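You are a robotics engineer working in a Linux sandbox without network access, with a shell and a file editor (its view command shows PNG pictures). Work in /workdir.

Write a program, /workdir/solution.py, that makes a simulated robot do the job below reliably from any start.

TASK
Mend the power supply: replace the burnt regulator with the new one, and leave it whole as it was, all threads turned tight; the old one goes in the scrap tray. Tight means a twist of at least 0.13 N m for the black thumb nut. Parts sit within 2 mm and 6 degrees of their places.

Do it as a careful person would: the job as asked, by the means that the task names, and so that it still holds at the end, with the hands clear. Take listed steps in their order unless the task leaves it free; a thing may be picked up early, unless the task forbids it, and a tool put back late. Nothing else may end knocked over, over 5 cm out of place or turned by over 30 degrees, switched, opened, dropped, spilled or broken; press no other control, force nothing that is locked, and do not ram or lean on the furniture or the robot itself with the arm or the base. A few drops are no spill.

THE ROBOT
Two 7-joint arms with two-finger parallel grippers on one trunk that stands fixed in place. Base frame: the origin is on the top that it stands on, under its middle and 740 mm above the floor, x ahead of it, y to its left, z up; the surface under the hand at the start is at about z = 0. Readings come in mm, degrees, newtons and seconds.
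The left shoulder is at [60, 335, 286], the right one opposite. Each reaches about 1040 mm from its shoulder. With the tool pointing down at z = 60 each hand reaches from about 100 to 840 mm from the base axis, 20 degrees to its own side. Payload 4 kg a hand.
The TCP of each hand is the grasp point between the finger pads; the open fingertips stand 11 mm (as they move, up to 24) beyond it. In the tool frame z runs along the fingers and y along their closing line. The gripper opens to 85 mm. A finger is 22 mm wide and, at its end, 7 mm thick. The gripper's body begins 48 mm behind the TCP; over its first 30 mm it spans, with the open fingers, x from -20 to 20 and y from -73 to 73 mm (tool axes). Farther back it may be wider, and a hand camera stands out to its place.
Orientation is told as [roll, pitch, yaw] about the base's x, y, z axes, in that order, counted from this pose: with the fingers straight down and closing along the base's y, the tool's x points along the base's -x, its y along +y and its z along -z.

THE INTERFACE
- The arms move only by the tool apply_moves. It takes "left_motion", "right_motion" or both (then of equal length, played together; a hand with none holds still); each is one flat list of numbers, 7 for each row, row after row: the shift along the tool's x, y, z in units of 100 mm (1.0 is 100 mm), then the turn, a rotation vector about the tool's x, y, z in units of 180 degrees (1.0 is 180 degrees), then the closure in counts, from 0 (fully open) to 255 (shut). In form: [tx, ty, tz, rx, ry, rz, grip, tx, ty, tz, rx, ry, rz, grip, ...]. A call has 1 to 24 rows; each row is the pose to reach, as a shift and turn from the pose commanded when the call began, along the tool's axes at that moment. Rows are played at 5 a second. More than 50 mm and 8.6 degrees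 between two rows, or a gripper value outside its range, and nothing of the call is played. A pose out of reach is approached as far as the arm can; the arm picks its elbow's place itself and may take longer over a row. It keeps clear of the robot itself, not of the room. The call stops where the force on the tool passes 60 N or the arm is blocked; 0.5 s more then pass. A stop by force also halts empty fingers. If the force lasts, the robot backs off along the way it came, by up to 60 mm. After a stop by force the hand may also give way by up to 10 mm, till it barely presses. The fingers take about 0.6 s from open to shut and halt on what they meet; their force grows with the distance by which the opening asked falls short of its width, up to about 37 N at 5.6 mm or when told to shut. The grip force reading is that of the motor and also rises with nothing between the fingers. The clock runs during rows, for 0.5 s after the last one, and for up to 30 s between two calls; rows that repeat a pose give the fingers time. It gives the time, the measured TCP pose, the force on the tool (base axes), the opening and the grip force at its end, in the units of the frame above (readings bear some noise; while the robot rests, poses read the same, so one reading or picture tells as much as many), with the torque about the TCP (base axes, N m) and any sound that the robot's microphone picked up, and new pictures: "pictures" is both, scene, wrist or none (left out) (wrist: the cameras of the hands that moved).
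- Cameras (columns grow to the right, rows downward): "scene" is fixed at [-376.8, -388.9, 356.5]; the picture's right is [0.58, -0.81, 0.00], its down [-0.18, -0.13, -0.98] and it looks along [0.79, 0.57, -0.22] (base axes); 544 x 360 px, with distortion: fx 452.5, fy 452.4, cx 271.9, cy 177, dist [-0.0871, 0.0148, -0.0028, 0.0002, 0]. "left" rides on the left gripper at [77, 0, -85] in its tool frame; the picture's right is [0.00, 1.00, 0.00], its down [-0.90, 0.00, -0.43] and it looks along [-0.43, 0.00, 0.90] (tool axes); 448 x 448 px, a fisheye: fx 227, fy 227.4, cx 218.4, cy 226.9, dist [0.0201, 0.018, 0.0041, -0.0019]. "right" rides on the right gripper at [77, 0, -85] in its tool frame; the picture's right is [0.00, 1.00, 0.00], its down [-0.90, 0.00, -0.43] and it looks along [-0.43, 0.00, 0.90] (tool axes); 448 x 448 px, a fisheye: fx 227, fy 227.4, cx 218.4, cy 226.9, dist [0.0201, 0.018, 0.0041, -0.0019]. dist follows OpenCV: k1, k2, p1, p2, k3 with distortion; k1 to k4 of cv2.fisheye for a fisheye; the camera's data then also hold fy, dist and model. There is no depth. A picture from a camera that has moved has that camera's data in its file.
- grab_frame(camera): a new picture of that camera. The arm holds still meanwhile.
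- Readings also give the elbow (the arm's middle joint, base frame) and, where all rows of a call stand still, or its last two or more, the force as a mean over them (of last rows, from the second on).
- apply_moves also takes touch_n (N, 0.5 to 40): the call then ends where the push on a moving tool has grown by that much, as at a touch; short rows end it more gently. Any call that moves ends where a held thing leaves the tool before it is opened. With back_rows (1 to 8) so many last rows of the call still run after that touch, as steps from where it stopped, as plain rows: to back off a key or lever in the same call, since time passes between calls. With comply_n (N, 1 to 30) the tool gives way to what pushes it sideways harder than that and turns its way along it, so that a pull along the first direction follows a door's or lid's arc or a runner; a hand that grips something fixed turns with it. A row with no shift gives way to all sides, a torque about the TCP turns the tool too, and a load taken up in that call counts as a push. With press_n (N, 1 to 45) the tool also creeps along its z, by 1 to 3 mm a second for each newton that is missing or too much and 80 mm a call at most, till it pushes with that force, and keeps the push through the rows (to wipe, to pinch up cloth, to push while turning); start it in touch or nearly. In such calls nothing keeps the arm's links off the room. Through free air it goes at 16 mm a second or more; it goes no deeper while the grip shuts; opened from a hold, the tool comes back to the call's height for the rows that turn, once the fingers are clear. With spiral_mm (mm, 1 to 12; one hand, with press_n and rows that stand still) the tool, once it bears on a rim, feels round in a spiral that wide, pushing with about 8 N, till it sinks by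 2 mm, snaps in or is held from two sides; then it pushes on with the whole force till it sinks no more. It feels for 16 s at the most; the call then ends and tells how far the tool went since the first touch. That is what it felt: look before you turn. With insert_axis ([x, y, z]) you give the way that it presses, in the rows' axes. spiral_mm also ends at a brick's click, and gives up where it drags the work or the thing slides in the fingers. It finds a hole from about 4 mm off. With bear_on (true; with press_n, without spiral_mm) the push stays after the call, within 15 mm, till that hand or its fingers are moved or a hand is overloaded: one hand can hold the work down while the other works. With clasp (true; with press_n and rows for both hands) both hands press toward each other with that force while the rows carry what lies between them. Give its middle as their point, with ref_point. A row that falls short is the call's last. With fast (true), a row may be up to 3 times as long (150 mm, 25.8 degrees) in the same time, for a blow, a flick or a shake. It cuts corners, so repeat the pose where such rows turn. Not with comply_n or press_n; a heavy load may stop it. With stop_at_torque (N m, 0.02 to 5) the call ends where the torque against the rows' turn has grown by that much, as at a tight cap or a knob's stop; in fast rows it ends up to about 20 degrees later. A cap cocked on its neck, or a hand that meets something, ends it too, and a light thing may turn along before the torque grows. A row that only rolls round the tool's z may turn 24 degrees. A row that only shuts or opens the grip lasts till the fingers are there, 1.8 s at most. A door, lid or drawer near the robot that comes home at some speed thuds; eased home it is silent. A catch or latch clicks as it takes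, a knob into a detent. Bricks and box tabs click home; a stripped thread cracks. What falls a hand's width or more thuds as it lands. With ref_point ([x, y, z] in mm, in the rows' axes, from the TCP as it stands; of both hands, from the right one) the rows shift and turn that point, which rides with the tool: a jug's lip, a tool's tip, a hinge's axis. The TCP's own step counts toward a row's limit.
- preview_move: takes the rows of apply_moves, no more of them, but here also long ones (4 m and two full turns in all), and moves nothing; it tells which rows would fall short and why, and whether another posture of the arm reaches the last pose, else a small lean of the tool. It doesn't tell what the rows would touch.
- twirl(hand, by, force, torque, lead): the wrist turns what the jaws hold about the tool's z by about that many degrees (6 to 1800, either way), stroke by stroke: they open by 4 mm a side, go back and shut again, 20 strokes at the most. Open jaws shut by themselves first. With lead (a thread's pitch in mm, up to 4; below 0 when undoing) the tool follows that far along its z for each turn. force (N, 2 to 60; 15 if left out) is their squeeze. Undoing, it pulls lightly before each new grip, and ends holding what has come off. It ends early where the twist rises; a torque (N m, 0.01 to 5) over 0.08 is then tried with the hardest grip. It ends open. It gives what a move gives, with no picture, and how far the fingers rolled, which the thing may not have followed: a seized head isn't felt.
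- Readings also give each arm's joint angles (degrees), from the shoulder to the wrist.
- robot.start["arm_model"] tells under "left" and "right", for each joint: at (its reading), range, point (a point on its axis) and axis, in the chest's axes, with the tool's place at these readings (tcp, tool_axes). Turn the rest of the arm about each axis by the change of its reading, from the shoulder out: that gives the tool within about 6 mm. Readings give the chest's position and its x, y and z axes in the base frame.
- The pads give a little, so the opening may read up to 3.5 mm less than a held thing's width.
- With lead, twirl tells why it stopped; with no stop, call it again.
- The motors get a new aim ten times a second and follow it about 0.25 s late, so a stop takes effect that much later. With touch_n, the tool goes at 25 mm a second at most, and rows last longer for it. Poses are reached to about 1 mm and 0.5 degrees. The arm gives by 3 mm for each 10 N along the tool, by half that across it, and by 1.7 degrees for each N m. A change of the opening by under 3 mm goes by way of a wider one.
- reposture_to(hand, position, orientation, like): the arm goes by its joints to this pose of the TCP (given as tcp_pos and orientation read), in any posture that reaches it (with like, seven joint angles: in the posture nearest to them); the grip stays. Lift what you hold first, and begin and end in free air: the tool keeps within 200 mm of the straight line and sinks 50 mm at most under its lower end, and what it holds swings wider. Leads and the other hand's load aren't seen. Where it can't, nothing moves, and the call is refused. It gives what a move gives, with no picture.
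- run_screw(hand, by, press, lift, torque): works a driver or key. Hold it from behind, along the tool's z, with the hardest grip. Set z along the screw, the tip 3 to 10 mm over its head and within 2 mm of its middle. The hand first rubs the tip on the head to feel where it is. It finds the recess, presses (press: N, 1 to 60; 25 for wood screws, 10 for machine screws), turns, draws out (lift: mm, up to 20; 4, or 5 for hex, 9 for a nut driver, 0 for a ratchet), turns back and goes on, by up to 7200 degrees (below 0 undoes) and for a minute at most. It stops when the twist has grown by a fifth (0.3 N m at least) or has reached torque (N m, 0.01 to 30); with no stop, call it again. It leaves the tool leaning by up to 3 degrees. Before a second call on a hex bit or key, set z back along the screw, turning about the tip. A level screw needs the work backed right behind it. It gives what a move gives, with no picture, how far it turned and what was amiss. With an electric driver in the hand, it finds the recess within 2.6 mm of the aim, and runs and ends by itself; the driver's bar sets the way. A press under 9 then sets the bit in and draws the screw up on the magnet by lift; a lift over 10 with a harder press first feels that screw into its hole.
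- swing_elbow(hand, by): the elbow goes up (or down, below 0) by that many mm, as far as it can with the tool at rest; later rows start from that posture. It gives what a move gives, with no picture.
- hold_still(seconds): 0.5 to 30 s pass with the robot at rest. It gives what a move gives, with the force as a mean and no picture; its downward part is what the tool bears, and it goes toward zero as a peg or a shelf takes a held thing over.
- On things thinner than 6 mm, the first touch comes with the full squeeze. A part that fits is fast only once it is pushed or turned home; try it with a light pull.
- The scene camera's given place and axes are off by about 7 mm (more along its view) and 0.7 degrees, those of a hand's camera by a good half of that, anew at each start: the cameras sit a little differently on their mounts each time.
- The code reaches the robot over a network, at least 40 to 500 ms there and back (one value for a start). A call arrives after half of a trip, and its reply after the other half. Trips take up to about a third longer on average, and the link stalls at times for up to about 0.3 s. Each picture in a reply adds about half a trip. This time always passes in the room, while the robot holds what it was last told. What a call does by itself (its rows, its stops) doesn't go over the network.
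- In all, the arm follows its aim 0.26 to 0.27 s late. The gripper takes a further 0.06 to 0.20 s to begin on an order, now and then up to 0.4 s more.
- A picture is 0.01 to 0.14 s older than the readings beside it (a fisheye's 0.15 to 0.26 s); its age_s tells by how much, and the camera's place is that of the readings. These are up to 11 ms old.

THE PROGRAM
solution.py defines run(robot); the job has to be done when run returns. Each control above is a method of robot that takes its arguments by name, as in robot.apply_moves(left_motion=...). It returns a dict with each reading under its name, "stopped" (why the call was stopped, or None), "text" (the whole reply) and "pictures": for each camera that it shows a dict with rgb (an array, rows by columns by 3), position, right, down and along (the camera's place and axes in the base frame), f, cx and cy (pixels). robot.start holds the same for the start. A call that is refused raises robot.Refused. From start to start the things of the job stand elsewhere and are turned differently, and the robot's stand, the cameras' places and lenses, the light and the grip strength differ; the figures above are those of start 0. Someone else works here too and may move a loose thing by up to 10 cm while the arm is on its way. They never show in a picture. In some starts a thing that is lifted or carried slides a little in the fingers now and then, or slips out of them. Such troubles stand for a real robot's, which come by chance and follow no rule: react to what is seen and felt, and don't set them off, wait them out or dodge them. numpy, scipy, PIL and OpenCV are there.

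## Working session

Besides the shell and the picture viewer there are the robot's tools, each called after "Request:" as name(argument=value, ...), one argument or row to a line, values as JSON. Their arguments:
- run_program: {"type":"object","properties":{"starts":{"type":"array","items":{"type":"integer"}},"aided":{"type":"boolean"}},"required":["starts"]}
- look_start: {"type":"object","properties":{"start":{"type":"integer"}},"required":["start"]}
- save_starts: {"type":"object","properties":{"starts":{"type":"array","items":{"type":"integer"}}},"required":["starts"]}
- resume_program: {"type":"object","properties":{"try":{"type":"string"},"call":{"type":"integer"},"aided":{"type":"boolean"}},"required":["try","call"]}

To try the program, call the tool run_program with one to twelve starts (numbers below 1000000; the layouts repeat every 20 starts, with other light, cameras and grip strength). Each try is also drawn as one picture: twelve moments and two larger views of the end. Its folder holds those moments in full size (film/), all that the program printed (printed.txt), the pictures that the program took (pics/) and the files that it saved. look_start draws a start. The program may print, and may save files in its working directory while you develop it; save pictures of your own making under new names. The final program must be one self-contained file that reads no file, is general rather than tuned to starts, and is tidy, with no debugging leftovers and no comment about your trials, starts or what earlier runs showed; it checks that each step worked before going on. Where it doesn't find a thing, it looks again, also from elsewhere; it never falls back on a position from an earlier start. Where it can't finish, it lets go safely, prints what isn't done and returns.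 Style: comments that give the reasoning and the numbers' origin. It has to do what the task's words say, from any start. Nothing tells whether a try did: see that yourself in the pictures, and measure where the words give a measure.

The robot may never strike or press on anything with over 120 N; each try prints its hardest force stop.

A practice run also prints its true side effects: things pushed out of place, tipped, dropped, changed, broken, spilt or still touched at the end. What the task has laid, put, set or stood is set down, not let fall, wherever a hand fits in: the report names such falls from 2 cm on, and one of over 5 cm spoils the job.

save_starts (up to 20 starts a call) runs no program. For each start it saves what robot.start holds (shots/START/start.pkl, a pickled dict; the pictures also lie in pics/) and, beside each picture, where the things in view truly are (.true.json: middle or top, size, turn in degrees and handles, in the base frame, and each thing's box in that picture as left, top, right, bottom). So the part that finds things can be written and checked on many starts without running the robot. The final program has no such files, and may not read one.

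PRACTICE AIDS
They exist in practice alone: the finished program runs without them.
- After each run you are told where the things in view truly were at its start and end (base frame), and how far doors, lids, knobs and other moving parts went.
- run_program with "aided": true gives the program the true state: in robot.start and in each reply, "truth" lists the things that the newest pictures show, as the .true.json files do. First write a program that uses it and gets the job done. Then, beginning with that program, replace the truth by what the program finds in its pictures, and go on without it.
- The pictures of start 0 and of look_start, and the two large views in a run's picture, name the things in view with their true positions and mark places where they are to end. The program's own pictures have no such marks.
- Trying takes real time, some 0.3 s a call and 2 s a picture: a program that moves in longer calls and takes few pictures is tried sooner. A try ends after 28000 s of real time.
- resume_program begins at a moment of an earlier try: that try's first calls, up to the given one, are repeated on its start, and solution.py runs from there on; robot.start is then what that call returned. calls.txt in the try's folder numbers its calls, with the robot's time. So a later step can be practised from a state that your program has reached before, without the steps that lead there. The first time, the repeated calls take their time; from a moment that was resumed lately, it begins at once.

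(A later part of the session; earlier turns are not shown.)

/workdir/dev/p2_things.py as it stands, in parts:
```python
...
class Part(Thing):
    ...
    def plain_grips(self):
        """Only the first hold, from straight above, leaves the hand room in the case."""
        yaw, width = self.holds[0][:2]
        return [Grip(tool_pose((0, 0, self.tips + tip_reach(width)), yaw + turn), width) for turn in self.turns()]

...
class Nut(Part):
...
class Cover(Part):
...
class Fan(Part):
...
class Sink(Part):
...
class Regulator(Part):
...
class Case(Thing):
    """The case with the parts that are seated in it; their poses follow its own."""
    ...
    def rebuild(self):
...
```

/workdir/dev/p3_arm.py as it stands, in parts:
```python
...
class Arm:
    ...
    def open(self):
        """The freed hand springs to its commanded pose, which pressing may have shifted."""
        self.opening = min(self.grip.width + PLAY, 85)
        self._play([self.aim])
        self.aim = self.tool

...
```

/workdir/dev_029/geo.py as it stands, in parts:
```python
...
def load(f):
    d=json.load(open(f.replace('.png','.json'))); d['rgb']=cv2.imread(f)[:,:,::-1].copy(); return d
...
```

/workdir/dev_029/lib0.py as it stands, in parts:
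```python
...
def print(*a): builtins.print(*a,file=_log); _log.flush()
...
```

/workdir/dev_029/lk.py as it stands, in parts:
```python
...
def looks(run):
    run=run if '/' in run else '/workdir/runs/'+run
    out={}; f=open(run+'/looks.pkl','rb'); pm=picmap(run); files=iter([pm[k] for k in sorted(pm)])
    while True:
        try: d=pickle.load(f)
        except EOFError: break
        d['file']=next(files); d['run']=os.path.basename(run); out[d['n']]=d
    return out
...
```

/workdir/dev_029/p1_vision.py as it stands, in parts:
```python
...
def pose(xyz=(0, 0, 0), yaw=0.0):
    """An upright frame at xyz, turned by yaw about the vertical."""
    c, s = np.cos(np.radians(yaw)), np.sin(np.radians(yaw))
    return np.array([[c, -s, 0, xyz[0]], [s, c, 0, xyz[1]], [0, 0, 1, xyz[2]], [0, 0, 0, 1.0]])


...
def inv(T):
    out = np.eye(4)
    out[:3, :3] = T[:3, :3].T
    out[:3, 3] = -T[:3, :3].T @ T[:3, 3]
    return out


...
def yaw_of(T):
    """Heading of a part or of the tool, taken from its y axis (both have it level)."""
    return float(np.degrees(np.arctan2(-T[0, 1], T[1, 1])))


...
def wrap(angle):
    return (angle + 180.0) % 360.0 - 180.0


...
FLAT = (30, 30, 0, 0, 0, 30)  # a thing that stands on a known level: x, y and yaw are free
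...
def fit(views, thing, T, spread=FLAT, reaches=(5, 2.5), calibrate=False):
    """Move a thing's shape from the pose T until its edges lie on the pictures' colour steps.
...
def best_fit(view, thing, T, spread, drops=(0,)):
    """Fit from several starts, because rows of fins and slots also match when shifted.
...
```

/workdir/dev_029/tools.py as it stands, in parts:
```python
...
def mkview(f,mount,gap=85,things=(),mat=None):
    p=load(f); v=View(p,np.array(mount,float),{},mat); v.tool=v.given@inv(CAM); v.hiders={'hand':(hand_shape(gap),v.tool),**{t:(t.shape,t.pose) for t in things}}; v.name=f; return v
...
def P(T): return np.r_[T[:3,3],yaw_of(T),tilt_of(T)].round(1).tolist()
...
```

```bash
cd /workdir; cat > dev/relyaw.py <<'EOF'
import pickle,glob,sys
for d in sorted(sum((glob.glob('/workdir/runs/'+p) for p in sys.argv[1:]),[])):
    try: f=open(d+'/looks.pkl','rb')
    except OSError: continue
    seen=[]
    try:
        while True:
            L=pickle.load(f)
            T={t['name']:t for t in L['truth'] if 'centre' in t}
            if 'power supply case' in T:
                for n in ('burnt regulator','regulator','heat sink','cooling fan','supply cover'):
                    if n in T and abs(T[n]['centre'][2]-{'burnt regulator':55,'regulator':55,'heat sink':76,'cooling fan':90.5,'supply cover':84}[n])<1:
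                        k=(n,round((T[n]['yaw']-T['power supply case']['yaw'])%360/10)*10%360)
                        if k not in seen: seen.append(k)
    except EOFError: pass
    print(d[14:],seen)
EOF
python3 dev/relyaw.py '024_*' '026_*' '027_*'; diff <(sed -n '/^class Regulator/,/^class Tray/p' dev_022/p2_things.py) <(sed -n '/^class Regulator/,/^class Tray/p' dev/p2_things.py); ls runs/028_start140/pics | head -200 | grep png | tr '\n' ' '
```

```text
024_start101 [('supply cover', 0), ('heat sink', 0), ('cooling fan', 0), ('burnt regulator', 0)]
024_start102 [('supply cover', 0), ('heat sink', 0), ('cooling fan', 0), ('burnt regulator', 0)]
024_start103 [('supply cover', 0), ('heat sink', 0), ('cooling fan', 0), ('burnt regulator', 0)]
024_start104 [('supply cover', 0), ('heat sink', 0), ('cooling fan', 0), ('burnt regulator', 0)]
024_start111 [('supply cover', 0), ('heat sink', 0), ('cooling fan', 0), ('burnt regulator', 0)]
024_start112 [('supply cover', 0), ('heat sink', 0), ('cooling fan', 0)]
024_start113 [('supply cover', 0), ('heat sink', 0), ('cooling fan', 0), ('burnt regulator', 0)]
024_start114 [('supply cover', 0), ('heat sink', 0), ('cooling fan', 0), ('burnt regulator', 0)]
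024_start115 [('supply cover', 0)]
024_start116 [('supply cover', 0), ('heat sink', 0), ('cooling fan', 0), ('burnt regulator', 0)]
024_start117 [('supply cover', 0), ('heat sink', 0), ('cooling fan', 0), ('burnt regulator', 0)]
024_start118 [('supply cover', 0), ('heat sink', 0), ('cooling fan', 0), ('burnt regulator', 0)]
026_start120 [('supply cover', 0), ('heat sink', 0), ('cooling fan', 0), ('burnt regulator', 0), ('regulator', 180)]
026_start121 [('supply cover', 0), ('heat sink', 0), ('cooling fan', 0), ('burnt regulator', 0), ('regulator', 180), ('heat sink', 180)]
026_start122 [('supply cover', 0), ('heat sink', 0), ('cooling fan', 0), ('burnt regulator', 0), ('regulator', 180)]
026_start123 [('supply cover', 0), ('heat sink', 0), ('cooling fan', 0), ('burnt regulator', 0), ('regulator', 180), ('supply cover', 180)]
026_start124 [('supply cover', 0), ('heat sink', 0), ('cooling fan', 0), ('burnt regulator', 0), ('regulator', 180)]
026_start125 [('supply cover', 0), ('heat sink', 0), ('cooling fan', 0), ('burnt regulator', 0), ('regulator', 180)]
026_start126 [('supply cover', 0), ('heat sink', 0), ('cooling fan', 0), ('burnt regulator', 0), ('regulator', 180)]
026_start127 [('supply cover', 0), ('heat sink', 0), ('cooling fan', 0), ('burnt regulator', 0), ('regulator', 180)]
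026_start128 [('supply cover', 0), ('heat sink', 0), ('cooling fan', 0), ('burnt regulator', 0), ('regulator', 180)]
026_start129 [('supply cover', 0), ('heat sink', 0), ('cooling fan', 0), ('burnt regulator', 0), ('regulator', 0)]
026_start130 [('supply cover', 0), ('heat sink', 0), ('cooling fan', 0), ('burnt regulator', 0), ('regulator', 180)]
026_start131 [('supply cover', 0), ('heat sink', 0), ('cooling fan', 0), ('burnt regulator', 0), ('regulator', 180)]
027_start122 [('supply cover', 0), ('heat sink', 0), ('cooling fan', 0), ('burnt regulator', 0), ('regulator', 180)]
027_start124 [('supply cover', 0), ('heat sink', 0), ('cooling fan', 0), ('burnt regulator', 0)]
027_start128 [('supply cover', 0), ('heat sink', 0), ('cooling fan', 0), ('burnt regulator', 0), ('regulator', 180)]
027_start129 [('supply cover', 0), ('heat sink', 0), ('cooling fan', 0), ('burnt regulator', 0), ('regulator', 0)]
027_start132 [('supply cover', 0), ('heat sink', 0), ('cooling fan', 0), ('burnt regulator', 0), ('regulator', 180)]
027_start133 [('supply cover', 0), ('heat sink', 0), ('cooling fan', 0), ('burnt regulator', 0), ('regulator', 180)]
027_start134 [('supply cover', 0), ('heat sink', 0), ('cooling fan', 0), ('burnt regulator', 0), ('regulator', 180)]
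027_start135 [('supply cover', 0), ('heat sink', 0), ('cooling fan', 0), ('burnt regulator', 0), ('regulator', 180)]
027_start136 [('supply cover', 0), ('heat sink', 0), ('cooling fan', 0), ('burnt regulator', 0), ('regulator', 180)]
027_start137 [('supply cover', 0), ('heat sink', 0), ('cooling fan', 0), ('burnt regulator', 0), ('regulator', 180)]
027_start138 [('supply cover', 0), ('heat sink', 0), ('cooling fan', 0), ('burnt regulator', 0), ('regulator', 180)]
027_start139 [('supply cover', 0), ('heat sink', 0), ('cooling fan', 0), ('burnt regulator', 0), ('regulator', 180)]
3c3,4
<     seat, holds, lead = (0, 0, 48), [(0, 36, 6.8), (90, 40, 3)], 6  # 6.8 is clear of the socket's 5.6 mm rim
---
>     seat, lead, tips, badge = (0, 0, 48), 6, 6.8, (15, "pale")  # the tips clear the socket's 5.6 mm rim
>     holds = [Hold(0, 36, 20, 0, 14), Hold(90, 40, 18, 0, 14)]
10,12c11,14
<         shape.rectangle(19.9, 17.9, 13.7, lean=-80, margin=3, step=2)  # the lid's skyline
<         shape.rectangle(19.9, 17.9, 12, lean=80, shade=1, margin=3, step=2)  # where it meets the black body
<         shape.rectangle(20, 17.5, 0, face=DOWN, margin=4, step=4)
---
>         shape.rectangle(19.9, 17.9, 13.7, TOP, skyline=True, margin=3, step=2)
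>         shape.rectangle(19.9, 17.9, 12, SIDE, shade=1, margin=3, step=2)  # where the lid meets the black body
>         shape.rectangle(20, 17.5, 0, BOTTOM, margin=4, step=4)
>         shape.uprights(19.6, 17.4, 0, 12)
000_left.png 000_right.png 000_scene.png 013_right.png 019_right.png 025_right.png 031_right.png 038_right.png 042_right.png 129_right.png 136_right.png 145_right.png 149_right.png 225_right.png 232_right.png 239_right.png 243_right.png 253_right.png 260_right.png 265_right.png 268_right.png 278_right.png 284_right.png 290_right.png 293_right.png 302_right.png 309_right.png 314_right.png 317_right.png 326_right.png 333_right.png 338_right.png 341_right.png 353_right.png 356_right.png 360_right.png 364_right.png 369_right.png 372_right.png 379_right.png 387_right.png 390_right.png 402_right.png 405_right.png 411_right.png 414_right.png 418_right.png 422_right.png 427_right.png 430_right.png 441_right.png 446_right.png 453_right.png 457_right.png 462_right.png 465_right.png 478_right.png 482_right.png 486_right.png 490_right.png 495_right.png 498_right.png 512_right.png 516_right.png 577_right.png 582_right.png 585_right.png 598_right.png 601_right.png 658_right.png 
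```

```bash
cd /workdir; grep -n -A14 'def find_front' dev_022/p2_things.py; grep -n -B3 -A12 'def recognise' dev_022/p2_things.py; grep -n -A25 '^class Case' dev_022/p2_things.py; grep -n -i 'front' dev_022/p4_job.py; grep -h -E 'calibrated|track power' runs/022_start80/log.txt | head -8;  grep -h -E 'calibrated|track power' runs/026_start120/log.txt | head -8; grep -h -E 'calibrated|track power' runs/026_start129/log.txt | head -8
```

```text
197:    def find_front(self, views):
198-        """Turn the pose so that the knob and the two terminals stick out at -y, as they do."""
199-        def controls_seen(T):
200-            hits = 0
201-            for x, tint in ((14, "dark"), (48, "red"), (66, "dark")):
202-                points = apply(T, [(x + dx, y, 24) for dx in (-2, 0, 2) for y in (-60, -62, -64)])
203-                hits += sum((view.has_tint(points, tint) & view.sees(points, self, [(self.shape, T)])).sum() for view in views)
204-            return hits
205-
206-        self.pose = max((self.pose, self.pose @ pose(yaw=180)), key=controls_seen)
207-
208-
209-# --------------------------------------------------------------------------
210-# The bench: finding things on it, and room for the hand and for parts
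211-# --------------------------------------------------------------------------
19-        self.shape = Shape()
20-        self.outline(self.shape)
21-
22:    def recognise(self, view, T):
23-        """The pose of a fitted look-alike if it is this thing, turned as near as may be to its last."""
24-        turn = 0 if self.pose is None else wrap(yaw_of(self.pose) - yaw_of(T))
25-        return T @ pose(yaw=self.symmetry * round(turn / self.symmetry))
26-
27-
28-# The tool's pose in a part's frame, the width between the fingers, and whether it suits the case.
29-Grip = namedtuple("Grip", "pose width plain")
30-
31-
32-class Part(Thing):
33-    """seat: its place in the case. lead: how far above the seat it meets its guides. holds: where
34-    the fingers can close on it, as (turn of their line from its y, width, height of their tips)."""
--
137-        shape.rectangle(20, 17.5, 0, face=DOWN, margin=4, step=4)
138-        shape.block(19.5, 17, 0.5, 13.5)
139-
140:    def recognise(self, view, T):
141-        """The burnt one has a brown stain. The new one's bold line of print lies on its +y side."""
142-        x, y = np.meshgrid(np.arange(-13.0, 14), np.arange(-13.0, 14))
143-        rgb = view.colours(view.project(apply(T, np.dstack([x, y, 0 * x + 14])))) + 6
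144-        brown = np.log(rgb[..., 0] / rgb[..., 2])
145-        if (np.percentile(brown, 90) - np.percentile(brown, 10) > 0.3) != self.burnt:
146-            return None
147-        if self.burnt:
148-            return super().recognise(view, T)
149-        grey = rgb.mean(2)
150-        ink = 1 - grey / ndimage.grey_closing(grey, size=(11, 11))
151-        return T if ink[np.abs(y - 5) < 4].mean() > ink[np.abs(y + 5) < 4].mean() else T @ pose(yaw=180)
152-
163:class Case(Thing):
164-    """The case with the parts that are seated in it; their poses follow its own."""
165-
166-    name, size = "power supply", (86, 68, 120)
167-
168-    def __init__(self, parts):
169-        self.parts, self.pose = parts, None
170-        self.rebuild()
171-
172-    def rebuild(self):
173-        self.shape = shape = Shape()
174-        shape.block(84, 54, 0, 44)
175-        for side in (-1, 1):
176-            # Rounded edges and the black rails show sharply only as skylines, on their far sides.
177-            inward_x, inward_y = [(-side, 0, 0)] * 2, [(0, -side, 0)] * 2
178-            shape.line((85.9 * side, -48, 45.3), (85.9 * side, 48, 45.3), *inward_x, step=5)
179-            shape.line((-78, 55.9 * side, 45.3), (78, 55.9 * side, 45.3), *inward_y, step=5)
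180-            shape.line((62.6 * side, -33 * side, 61), (62.6 * side, 33 * side, 61), *inward_x, shade=-1)
181-            shape.line((56 * side, 33.8 * side, 48.7), (-56 * side, 33.8 * side, 48.7), shade=-1, step=4)  # the board
182-            shape.circle(52 * side, 0, 110, 1.7, lean=-82, shade=1)  # a stud's tip
183-            shape.block(1.5, 1.5, 48, 108, x=52 * side)
184-            shape.block(1.2, 35, 46, 59, x=61.3 * side)
185-            for y in (-22, 22):  # the capacitors' bright tops
186-                shape.circle(49.5 * side, y, 67.2, 5, shade=1)
187-                shape.block(4.5, 4.5, 48, 66, x=49.5 * side, y=y)
188-        inside = [part for part in self.parts if part.seated]
442:        self.case.find_front(views)
[8 20]  track power supply True 0.91 293.1 144.1 0.0 80.0 0.0 TRUE [290.9 148. ] z0.0 y-100.0 t0
[13 26]  track power supply True 0.88 294.1 150.3 0.0 80.2 0.0 TRUE [290.9 148. ] z0.0 y-100.0 t0
[18 31]  track power supply True 0.86 287.0 151.2 0.0 80.1 0.0 TRUE [290.9 148. ] z0.0 y-100.0 t0
[23 36]  track power supply True 0.90 285.9 145.2 0.0 80.1 0.0 TRUE [290.9 148. ] z0.0 y-100.0 t0
[23 36]  calibrated right [ 0.12  2.38  0.98 -0.34  0.2   0.16] 289.8 146.8 0.0 80.0 0.0 [0.92, 0.88, 0.86, 0.89]
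[29 47]  track power supply True 0.91 290.0 147.0 0.0 -99.9 0.0 TRUE [290.9 148. ] z0.0 y-100.0 t0
[32 49]  track power supply True 0.86 289.9 146.8 0.0 -100.0 0.0 TRUE [290.9 148. ] z0.0 y-100.0 t0
[122 210]  track power supply True 0.91 289.8 146.6 0.0 -99.8 0.0 TRUE [290.9 147. ] z0.0 y-100.0 t0
[8 19]  track power supply True 0.89 295.9 149.6 0.0 80.0 0.0 TRUE [289.9 148. ] z0.0 y-100.0 t0
[13 25]  track power supply True 0.83 292.8 152.1 0.0 80.0 0.0 TRUE [289.9 148. ] z0.0 y-100.0 t0
[18 30]  track power supply True 0.85 286.7 148.9 0.0 80.0 0.0 TRUE [289.9 148. ] z0.0 y-100.0 t0
[23 36]  track power supply True 0.82 290.3 143.7 0.0 80.0 0.0 TRUE [289.9 148. ] z0.0 y-100.0 t0
[23 36]  calibrated right [ 5.23 -1.   -0.96 -0.49 -0.12 -0.29] 291.1 148.1 0.0 80.2 0.0 [np.float64(0.88), np.float64(0.82), np.float64(0.85), np.float64(0.83)]
[29 47]  track power supply True 0.82 291.4 147.8 0.0 80.3 0.0 TRUE [289.9 148. ] z0.0 y-100.0 t0
[32 50]  track power supply True 0.85 291.3 148.0 0.0 80.3 0.0 TRUE [289.9 148. ] z0.0 y-100.0 t0
[121 225]  track power supply True 0.88 290.9 148.5 0.0 80.6 0.0 TRUE [289.9 148. ] z0.0 y-100.0 t0
[8 19]  track power supply True 0.79 311.1 -48.6 0.0 10.4 0.0 TRUE [303.  -51.1] z0.0 y10.0 t0
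[13 25]  track power supply False 0.42 311.1 -48.6 0.0 10.4 0.0 TRUE [303.  -51.1] z0.0 y10.0 t0
[18 32]  track power supply False 0.47 301.2 -42.1 0.0 10.4 0.0 TRUE [303.  -51.1] z0.0 y10.0 t0
[23 40]  track power supply False 0.45 292.8 -52.7 0.0 10.3 0.0 TRUE [303.  -51.1] z0.0 y10.0 t0
[23 40]  calibrated left [ -1.62  -5.11 -10.33   0.05  -0.1    0.  ] 302.3 -51.5 0.0 10.3 0.0 [np.float64(0.81), np.float64(0.92), np.float64(0.78), np.float64(0.84)]
[29 55]  track power supply True 0.86 302.3 -51.3 0.0 10.3 0.0 TRUE [303.  -51.1] z0.0 y10.0 t0
[32 58]  track power supply True 0.84 302.4 -51.1 0.0 10.3 0.0 TRUE [303.  -51.1] z0.0 y10.0 t0
[119 233]  track power supply True 0.85 302.3 -51.0 0.0 10.4 0.0 TRUE [303.  -51.1] z0.0 y10.0 t0
```

```bash
cd /workdir; ls runs/028_start146/pics | grep png | tr '\n' ' '; cat dev/mont.py; cat runs/028_start146/pics/345_right.json; cat dev/tools.py | head -60
```

```text
000_left.png 000_right.png 000_scene.png 013_right.png 019_right.png 025_right.png 031_right.png 038_right.png 042_right.png 137_right.png 144_right.png 150_right.png 153_right.png 235_right.png 241_right.png 246_right.png 250_right.png 260_right.png 267_right.png 274_right.png 278_right.png 292_right.png 299_right.png 304_right.png 307_right.png 321_right.png 327_right.png 332_right.png 335_right.png 345_right.png 351_right.png 356_right.png 360_right.png 373_right.png 377_right.png 385_right.png 389_right.png 392_right.png 396_right.png 404_right.png 409_right.png 413_right.png 416_right.png 420_right.png 423_right.png 431_right.png 435_right.png 440_right.png 443_right.png 446_right.png 450_right.png 458_right.png 462_right.png 466_right.png 469_right.png 472_right.png 476_right.png 484_right.png 488_right.png 496_right.png 499_right.png 502_right.png 506_right.png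 515_right.png 519_right.png 526_right.png 530_right.png 535_right.png 538_right.png 552_right.png 555_right.png 560_right.png 564_right.png 569_right.png 572_right.png 585_right.png 589_right.png 593_right.png 597_right.png 602_right.png 605_right.png 616_right.png 620_right.png 628_right.png 631_right.png 635_right.png 641_right.png 644_right.png 660_right.png 664_right.png 734_right.png 739_right.png 742_right.png 758_right.png 761_right.png 821_right.png import cv2,sys,numpy as np
# usage: mont.py out scale cols files...   (file may be path@x0,y0,x1,y1)
out,sc,cols=sys.argv[1],float(sys.argv[2]),int(sys.argv[3])
ims=[]
for f in sys.argv[4:]:
    c=None
    if '@' in f: f,c=f.split('@'); c=[int(v) for v in c.split(',')]
    im=cv2.imread(f)
    if c: im=im[c[1]:c[3],c[0]:c[2]]
    im=cv2.resize(im,None,fx=sc,fy=sc,interpolation=cv2.INTER_CUBIC if sc>1 else cv2.INTER_AREA)
    cv2.putText(im,f.split('/')[-1][:-4],(3,12),0,0.4,(0,255,255),1)
    ims.append(im)
H=max(i.shape[0] for i in ims);W=max(i.shape[1] for i in ims)
ims=[np.pad(i,((0,H-i.shape[0]),(0,W-i.shape[1]),(0,0))) for i in ims]
while len(ims)%cols: ims.append(np.zeros_like(ims[0]))
cv2.imwrite(out,np.vstack([np.hstack(ims[i:i+cols]) for i in range(0,len(ims),cols)]))
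{"position": [504.0, -302.3, 248.9], "right": [-0.0158, -0.9999, 0.004], "down": [-0.9026, 0.016, 0.4303], "along": [-0.4303, 0.0032, -0.9027], "f": 227.0, "cx": 218.4, "cy": 226.9, "fy": 227.4, "dist": [0.0201, 0.018, 0.0041, -0.0019], "model": "fisheye", "age_s": 0.225}import sys,glob,json,os
exec(''.join(open(f).read() for f in sorted(glob.glob('/workdir/dev/p[0-4]_*.py'))))
from geo import load, ortho
CAM=np.eye(4); CAM[:3,:3]=np.array([[0,1,0],[-0.9027,0,-0.4302],[-0.4302,0,0.9027]]).T; CAM[:3,3]=[77,0,-85]
def mkview(f,mount,gap=85,things=(),mat=None):
    p=load(f); v=View(p,np.array(mount,float),{},mat); v.tool=v.given@inv(CAM); v.hiders={'hand':(hand_shape(gap),v.tool),**{t:(t.shape,t.pose) for t in things}}; v.name=f; return v
def draw(v,items,sc=3,crop=None,size=200):
    im=cv2.resize((255*(v.rgb[:,:,::-1]/255)**0.7).astype(np.uint8),None,fx=sc,fy=sc,interpolation=cv2.INTER_CUBIC)
    for thing,T in items:
        e=Edges(v,thing,T,2.5); miss,w=e.match(np.zeros(len(e.px)),1.0)
        for p,m,ww in zip(e.px,miss,w):
            cv2.circle(im,tuple(int(round(c)) for c in (p+0.5)*sc-0.5),1,(0,255,0) if abs(m)<0.8 and ww>0.3 else (0,0,255),-1)
    if crop is None:
        c=np.clip(v.project(items[0][1][:3,3]),size/2,448-size/2).astype(int); crop=(c[0]-size//2,c[1]-size//2,c[0]+size//2,c[1]+size//2)
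    return im[crop[1]*sc:crop[3]*sc,crop[0]*sc:crop[2]*sc]
def tile(ims,cols,out='/workdir/pics/a.png'):
    H=max(i.shape[0] for i in ims);W=max(i.shape[1] for i in ims)
    ims=[np.pad(i,((0,H-i.shape[0]),(0,W-i.shape[1]),(0,0))) for i in ims]
    while len(ims)%cols: ims.append(np.zeros_like(ims[0]))
    cv2.imwrite(out,np.vstack([np.hstack(ims[i:i+cols]) for i in range(0,len(ims),cols)]))
def P(T): return np.r_[T[:3,3],yaw_of(T),tilt_of(T)].round(1).tolist()
np.set_printoptions(suppress=True,linewidth=170)
```

```bash
cd /workdir; mkdir -p pics; p=runs/028_start146/pics; python3 dev/mont.py pics/a.png 1.0 4 $p/332_right.png $p/335_right.png $p/345_right.png $p/351_right.png $p/356_right.png $p/360_right.png $p/373_right.png $p/377_right.png $p/385_right.png $p/389_right.png $p/392_right.png $p/396_right.png
```

```text
(no output)
```

View /workdir/pics/a.png

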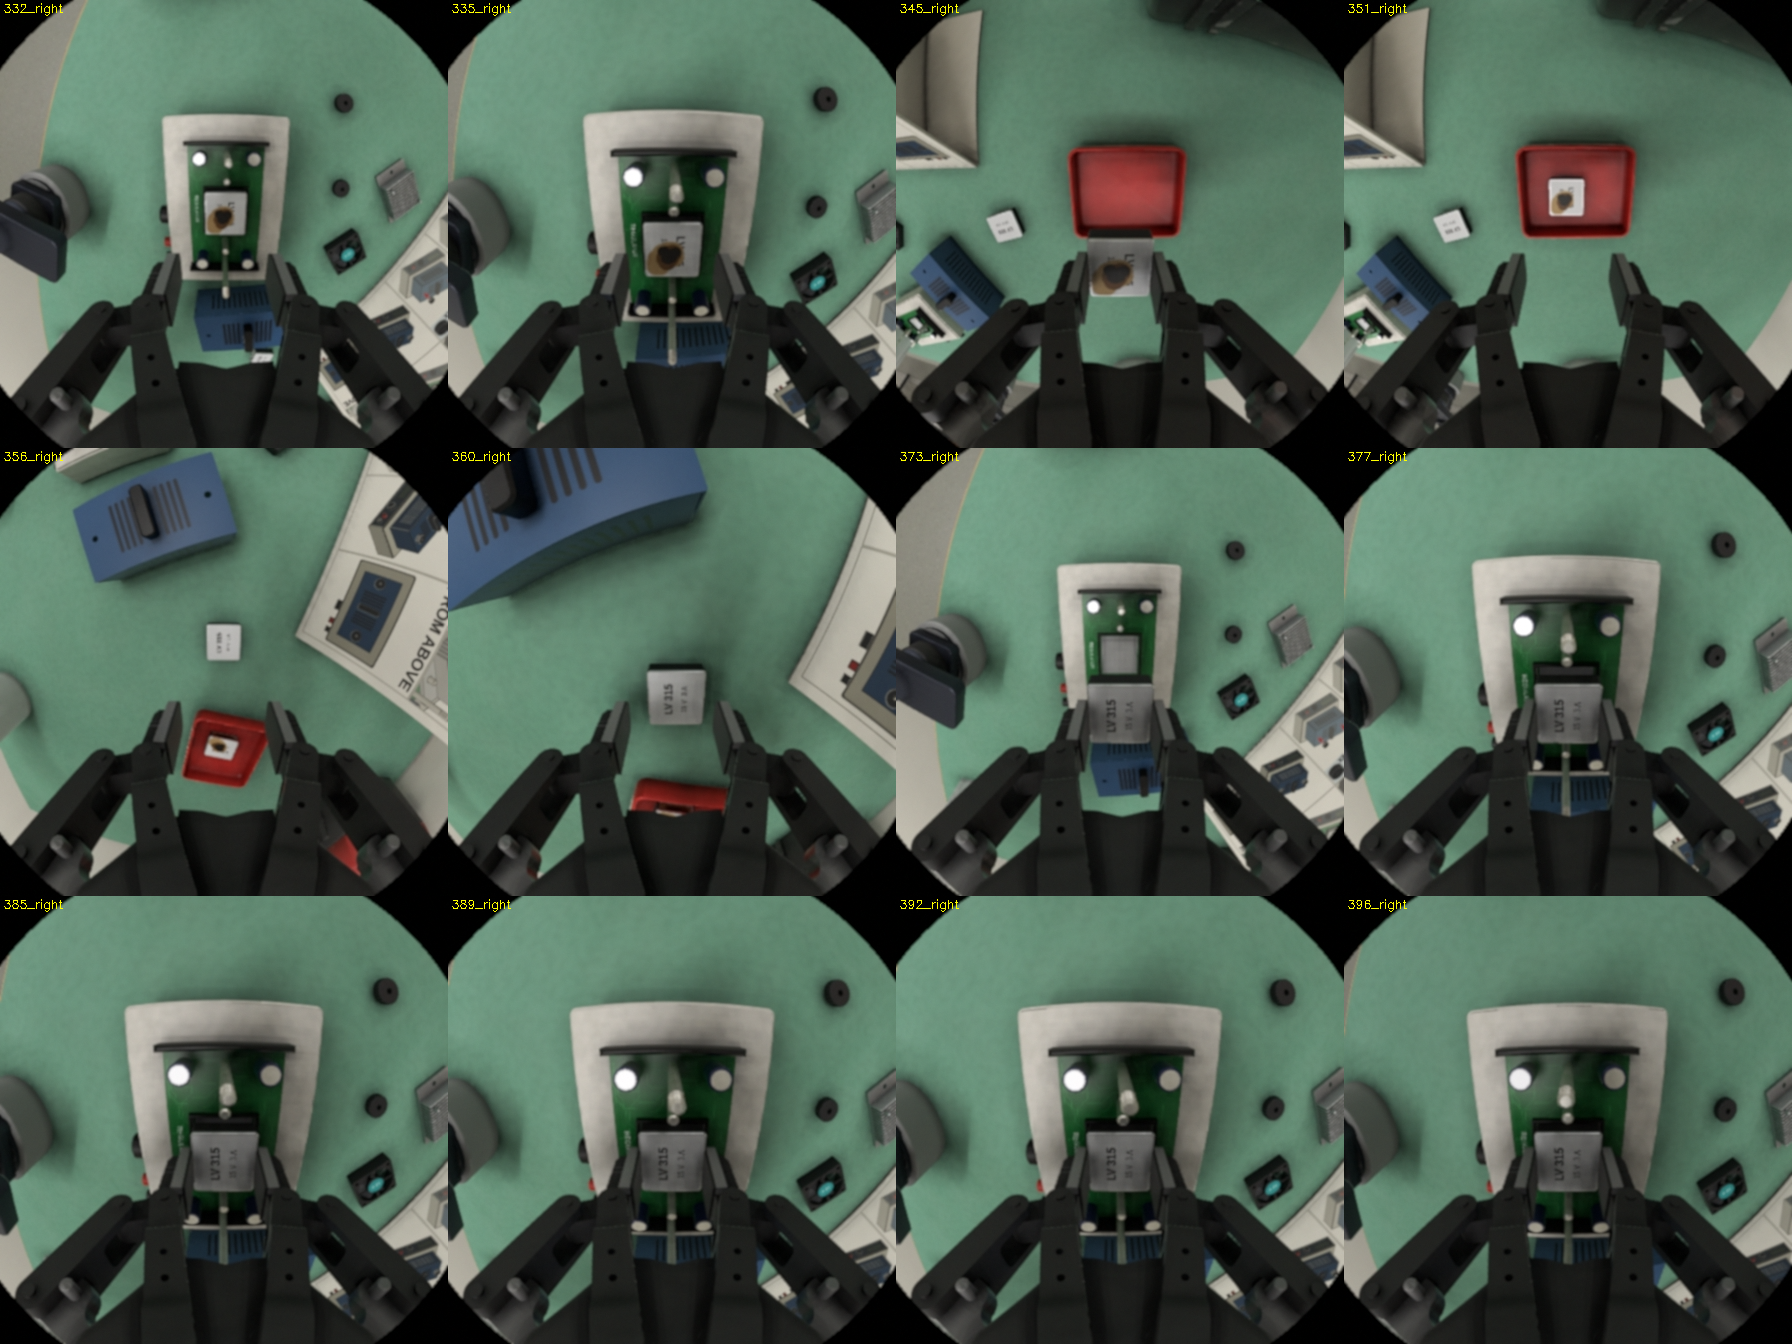

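```bash
cd /workdir/dev; export OMP_NUM_THREADS=1; cat > t22.py <<'EOF'
from tools import *
d='/workdir/runs/028_start146/pics/'
parts=[Regulator(True),Regulator(False),Sink(),Fan(),Cover(),Nut('a',52),Nut('b',-52)]
for p in parts: p.seated=p is not parts[1]
case=Case(parts); mount=np.zeros(6)
vs=[mkview(d+f'{n:03d}_right.png',mount) for n in (13,19,25,31)]
for v in vs: v.mount=mount
T=pose((201.5,93.5,0),-66)
f=fit(vs,case,T,reaches=(8,6,4,2.5,2),calibrate=True); print(P(f.pose),f.score,mount)
for p in parts: p.seated=False
case.rebuild(); case.pose=f.pose; reg=parts[1]
ims=[]
for n in (335,360,373,377,385,389,392,396,404,409,413,416,420,423,431,435,440,443,446,450,458,462,466,469,472,476,484,488,496,499,502,506,515,519,526,530,535,538):
    v=mkview(d+f'{n:03d}_right.png',mount,gap=36,mat=vs[0].mat)
    held=inv(reg.plain_grips()[0].pose); 
    T=max((v.tool@inv(g.pose) for g in reg.plain_grips()),key=lambda T:-abs(wrap(yaw_of(T)-114)))
    r=best_fit(v,reg,T,reg.play_in_hand,drops=(0,4,-4))
    v.hiders[reg]=(reg.shape,r.pose)
    c=best_fit(v,case,case.pose,FLAT)
    print(n,'tool',P(v.tool),'reg',P(r.pose),round(r.score,2),'held',(inv(v.tool)@r.pose)[:3,3].round(1),'case',P(c.pose),round(c.score,2),'rel',(inv(c.pose)@r.pose)[:3,3].round(1))
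EOF
python3 t22.py
```

```text
[201.4, 92.4, 0.0, -65.9, 0.0] 0.7726666666666666 [-2.67904643 -0.10582383 -2.40107279 -0.10469365 -0.34982023  0.04198337]
335 tool [201.5, 90.7, 99.0, -65.8, 179.4] reg [205.0, 82.7, 64.8, 114.2, 0.6] 0.33 held [-8.5 -0.  34.2] case [201.2, 91.8, 0.0, -66.0, 0.0] 0.76 rel [ 9.9 -0.3 64.8]
360 tool [391.5, -159.2, 51.5, -76.1, 179.5] reg [390.5, -156.5, 16.2, 104.0, 0.5] 0.26 held [ 2.8 -0.2 35.3] case [201.4, 92.4, 0.0, -65.9, 0.0] 0.0 rel [304.3  71.3  16.2]
373 tool [201.3, 89.8, 166.1, -66.2, 179.5] reg [199.6, 93.3, 137.4, 113.7, 0.5] 0.86 held [ 3.7 -0.2 28.7] case [201.3, 92.2, 0.0, -66.0, 0.0] 0.87 rel [ -1.7  -1.1 137.4]
377 tool [203.5, 90.4, 91.8, -65.9, 179.5] reg [201.9, 93.3, 62.5, 114.1, 0.5] 0.78 held [ 3.3 -0.4 29.3] case [201.3, 92.2, 0.0, -66.0, 0.0] 0.79 rel [-0.7  1.  62.5]
385 tool [203.1, 88.7, 84.5, -65.9, 179.5] reg [201.4, 91.6, 55.3, 114.1, 0.5] 0.82 held [ 3.3 -0.4 29.2] case [201.2, 92.1, 0.0, -66.0, 0.0] 0.8 rel [ 0.5  0.  55.3]
389 tool [202.6, 89.7, 79.8, -65.9, 179.4] reg [200.7, 93.0, 51.0, 114.1, 0.6] 0.76 held [ 3.5 -0.5 28.9] case [201.2, 92.2, 0.0, -66.0, 0.0] 0.78 rel [-0.9 -0.1 51. ]
392 tool [201.5, 89.3, 79.8, -66.1, 178.8] reg [200.1, 92.8, 51.0, 113.9, 1.2] 0.78 held [ 3.5 -0.3 28.9] case [200.9, 92.0, 0.0, -66.0, 0.0] 0.77 rel [-1.1 -0.4 51. ]
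396 tool [203.0, 89.1, 79.6, -66.8, 177.7] reg [200.3, 92.9, 51.0, 113.2, 2.3] 0.78 held [ 3.5 -0.5 28.8] case [201.0, 91.9, 0.0, -66.0, 0.0] 0.8 rel [-1.2 -0.2 51. ]
404 tool [204.3, 87.5, 160.5, -65.9, 179.5] reg [202.9, 91.4, 132.5, 114.0, 0.5] 0.84 held [ 4.2  0.4 28.1] case [201.5, 91.8, 0.0, -66.0, 0.0] 0.88 rel [  1.    1.1 132.5]
409 tool [202.5, 87.0, 93.4, -65.9, 179.4] reg [200.6, 90.7, 65.2, 114.1, 0.6] 0.75 held [ 3.9 -0.1 28.2] case [201.0, 92.0, 0.0, -66.1, 0.0] 0.79 rel [ 1.1 -0.9 65.2]
413 tool [204.1, 88.8, 84.4, -66.0, 179.5] reg [202.2, 92.1, 55.9, 114.0, 0.5] 0.76 held [ 3.7 -0.5 28.6] case [201.0, 91.9, 0.0, -66.0, 0.0] 0.8 rel [ 0.3  1.1 55.9]
416 tool [204.1, 89.3, 84.2, -65.9, 179.5] reg [202.2, 92.7, 55.8, 114.1, 0.5] 0.78 held [ 3.8 -0.3 28.4] case [201.2, 91.9, 0.0, -66.1, 0.0] 0.78 rel [-0.3  1.3 55.8]
420 tool [202.9, 88.8, 80.0, -66.3, 177.3] reg [200.8, 93.3, 51.6, 113.8, 2.7] 0.84 held [ 3.7 -0.4 28.6] case [201.1, 92.0, 0.0, -66.1, 0.0] 0.8 rel [-1.3  0.3 51.6]
423 tool [202.4, 89.4, 79.6, -65.4, 177.4] reg [200.3, 94.3, 51.9, 114.6, 2.6] 0.82 held [ 4.1 -0.1 27.9] case [201.2, 92.1, 0.0, -66.1, 0.0] 0.78 rel [-2.3  0.1 51.9]
431 tool [203.4, 88.5, 161.7, -65.9, 179.5] reg [202.2, 92.5, 133.8, 114.1, 0.5] 0.84 held [ 4.2  0.4 27.9] case [201.5, 92.0, 0.0, -66.0, 0.0] 0.88 rel [ -0.2   0.9 133.8]
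435 tool [203.1, 87.8, 91.7, -65.8, 179.4] reg [201.2, 91.7, 64.1, 114.1, 0.6] 0.76 held [ 4.2 -0.  27.7] case [201.0, 91.9, 0.0, -66.0, 0.0] 0.79 rel [ 0.3  0.2 64.1]
440 tool [204.4, 88.0, 84.2, -65.9, 179.4] reg [202.4, 91.8, 56.4, 114.1, 0.6] 0.75 held [ 4.2 -0.1 27.7] case [201.3, 91.9, 0.0, -66.1, 0.0] 0.78 rel [ 0.5  1.  56.4]
443 tool [204.0, 88.2, 83.9, -65.7, 179.5] reg [202.2, 92.0, 56.1, 114.3, 0.5] 0.75 held [ 4.1 -0.1 27.8] case [201.2, 91.9, 0.0, -66.0, 0.0] 0.8 rel [ 0.3  1.  56.1]
446 tool [203.4, 89.8, 79.9, -66.3, 177.7] reg [200.6, 93.8, 51.8, 113.7, 2.3] 0.76 held [ 3.8 -0.3 28.3] case [200.9, 92.1, 0.0, -66.0, 0.0] 0.8 rel [-1.7  0.4 51.8]
450 tool [202.3, 89.4, 79.1, -65.3, 178.1] reg [200.1, 94.1, 51.8, 114.6, 1.9] 0.86 held [ 4.3 -0.1 27.4] case [200.9, 91.9, 0.0, -66.1, 0.0] 0.79 rel [-2.3  0.2 51.8]
458 tool [204.0, 88.5, 161.6, -65.8, 179.5] reg [202.4, 92.7, 134.1, 114.1, 0.5] 0.83 held [ 4.3  0.3 27.5] case [201.2, 92.0, 0.0, -66.0, 0.0] 0.89 rel [ -0.1   1.4 134.1]
462 tool [204.7, 90.6, 90.3, -65.8, 179.5] reg [202.9, 94.4, 63.0, 114.2, 0.5] 0.78 held [ 4.4 -0.  27.3] case [201.3, 92.0, 0.0, -66.1, 0.0] 0.82 rel [-1.5  2.4 63. ]
466 tool [203.5, 88.7, 83.5, -65.8, 179.5] reg [201.7, 92.5, 56.1, 114.2, 0.5] 0.78 held [ 4.3 -0.  27.4] case [201.3, 91.9, 0.0, -66.0, 0.0] 0.81 rel [-0.4  0.7 56.1]
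469 tool [203.3, 89.0, 83.4, -65.7, 179.4] reg [201.6, 92.8, 56.0, 114.3, 0.6] 0.76 held [ 4.4  0.  27.4] case [201.0, 91.9, 0.0, -66.1, 0.0] 0.8 rel [-0.5  0.9 56. ]
472 tool [203.2, 89.3, 79.4, -66.4, 177.0] reg [200.6, 94.5, 52.6, 113.6, 3.0] 0.84 held [ 4.5 -0.  27.1] case [200.9, 92.0, 0.0, -66.0, 0.0] 0.8 rel [-2.5  0.7 52.6]
476 tool [202.4, 88.3, 79.5, -65.8, 176.3] reg [200.1, 94.2, 53.0, 114.1, 3.7] 0.8 held [ 4.6  0.1 26.9] case [201.1, 92.1, 0.0, -66.1, 0.0] 0.8 rel [-2.3 -0.  53. ]
484 tool [202.5, 87.8, 160.7, -65.7, 179.4] reg [200.0, 92.0, 134.1, 114.2, 0.6] 0.86 held [ 4.9 -0.3 26.6] case [200.9, 91.3, 0.0, -65.9, 0.0] 0.88 rel [ -0.9  -0.5 134.1]
488 tool [204.9, 86.5, 88.4, -65.7, 179.4] reg [202.8, 90.7, 61.6, 114.3, 0.6] 0.76 held [ 4.7  0.  26.8] case [200.6, 91.5, 0.0, -65.8, 0.0] 0.8 rel [ 1.7  1.7 61.6]
496 tool [204.7, 87.4, 84.8, -65.6, 179.4] reg [202.8, 91.9, 58.0, 114.3, 0.6] 0.76 held [ 4.7  0.  26.8] case [200.6, 91.5, 0.0, -65.8, 0.0] 0.82 rel [ 0.5  2.1 58. ]
499 tool [204.8, 88.0, 84.6, -65.6, 179.0] reg [202.9, 92.6, 57.9, 114.3, 1.0] 0.75 held [ 4.7 -0.  26.8] case [200.7, 91.5, 0.0, -65.9, 0.0] 0.8 rel [-0.1  2.5 57.9]
502 tool [202.0, 89.1, 79.1, -65.8, 178.8] reg [200.0, 92.9, 51.3, 114.1, 1.2] 0.81 held [ 3.8 -0.1 27.9] case [200.7, 91.6, 0.0, -65.9, 0.0] 0.79 rel [-1.5 -0.1 51.3]
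506 tool [202.6, 89.5, 79.3, -64.5, 178.4] reg [200.2, 92.3, 50.4, 115.4, 1.6] 0.81 held [ 3.  -0.4 29. ] case [200.6, 91.4, 0.0, -65.8, 0.0] 0.78 rel [-1.  -0.  50.4]
515 tool [205.0, 87.5, 160.6, -65.8, 179.5] reg [203.5, 91.7, 133.5, 113.9, 0.5] 0.85 held [ 4.4  0.4 27.1] case [201.0, 91.5, 0.0, -65.7, 0.0] 0.87 rel [  0.8   2.4 133.5]
519 tool [204.2, 87.3, 90.7, -65.4, 179.3] reg [202.7, 90.2, 62.0, 114.6, 0.7] 0.84 held [ 3.  -0.3 28.8] case [200.8, 91.5, 0.0, -65.8, 0.0] 0.81 rel [ 2.   1.3 62. ]
526 tool [202.6, 90.0, 80.8, -65.8, 179.4] reg [200.9, 92.0, 49.9, 114.2, 0.6] 0.86 held [ 2.5 -0.5 30.9] case [200.6, 91.6, 0.0, -65.9, 0.0] 0.84 rel [-0.2  0.4 49.9]
530 tool [202.9, 86.9, 159.6, -65.8, 179.5] reg [198.7, 92.9, 127.2, 114.3, 0.5] 0.32 held [ 7.3 -1.5 32.4] case [200.8, 91.4, 0.0, -65.8, 0.0] 0.88 rel [ -2.3  -1.3 127.2]
535 tool [408.3, 199.2, 157.7, -30.0, 179.4] reg [412.1, 196.9, 118.2, 149.9, 0.6] 0.44 held [-4.7  0.  39.5] case [201.7, 92.3, 0.0, -66.2, 0.0] 0.93 rel [-10.6 234.7 118.2]
538 tool [407.3, 199.7, 63.7, -29.9, 179.5] reg [398.3, 204.3, 44.2, 150.1, 0.5] 0.7 held [10.1 -0.5 19.5] case [201.4, 92.4, 0.0, -65.9, 0.0] 0.0 rel [-22.  225.5  44.2]
```

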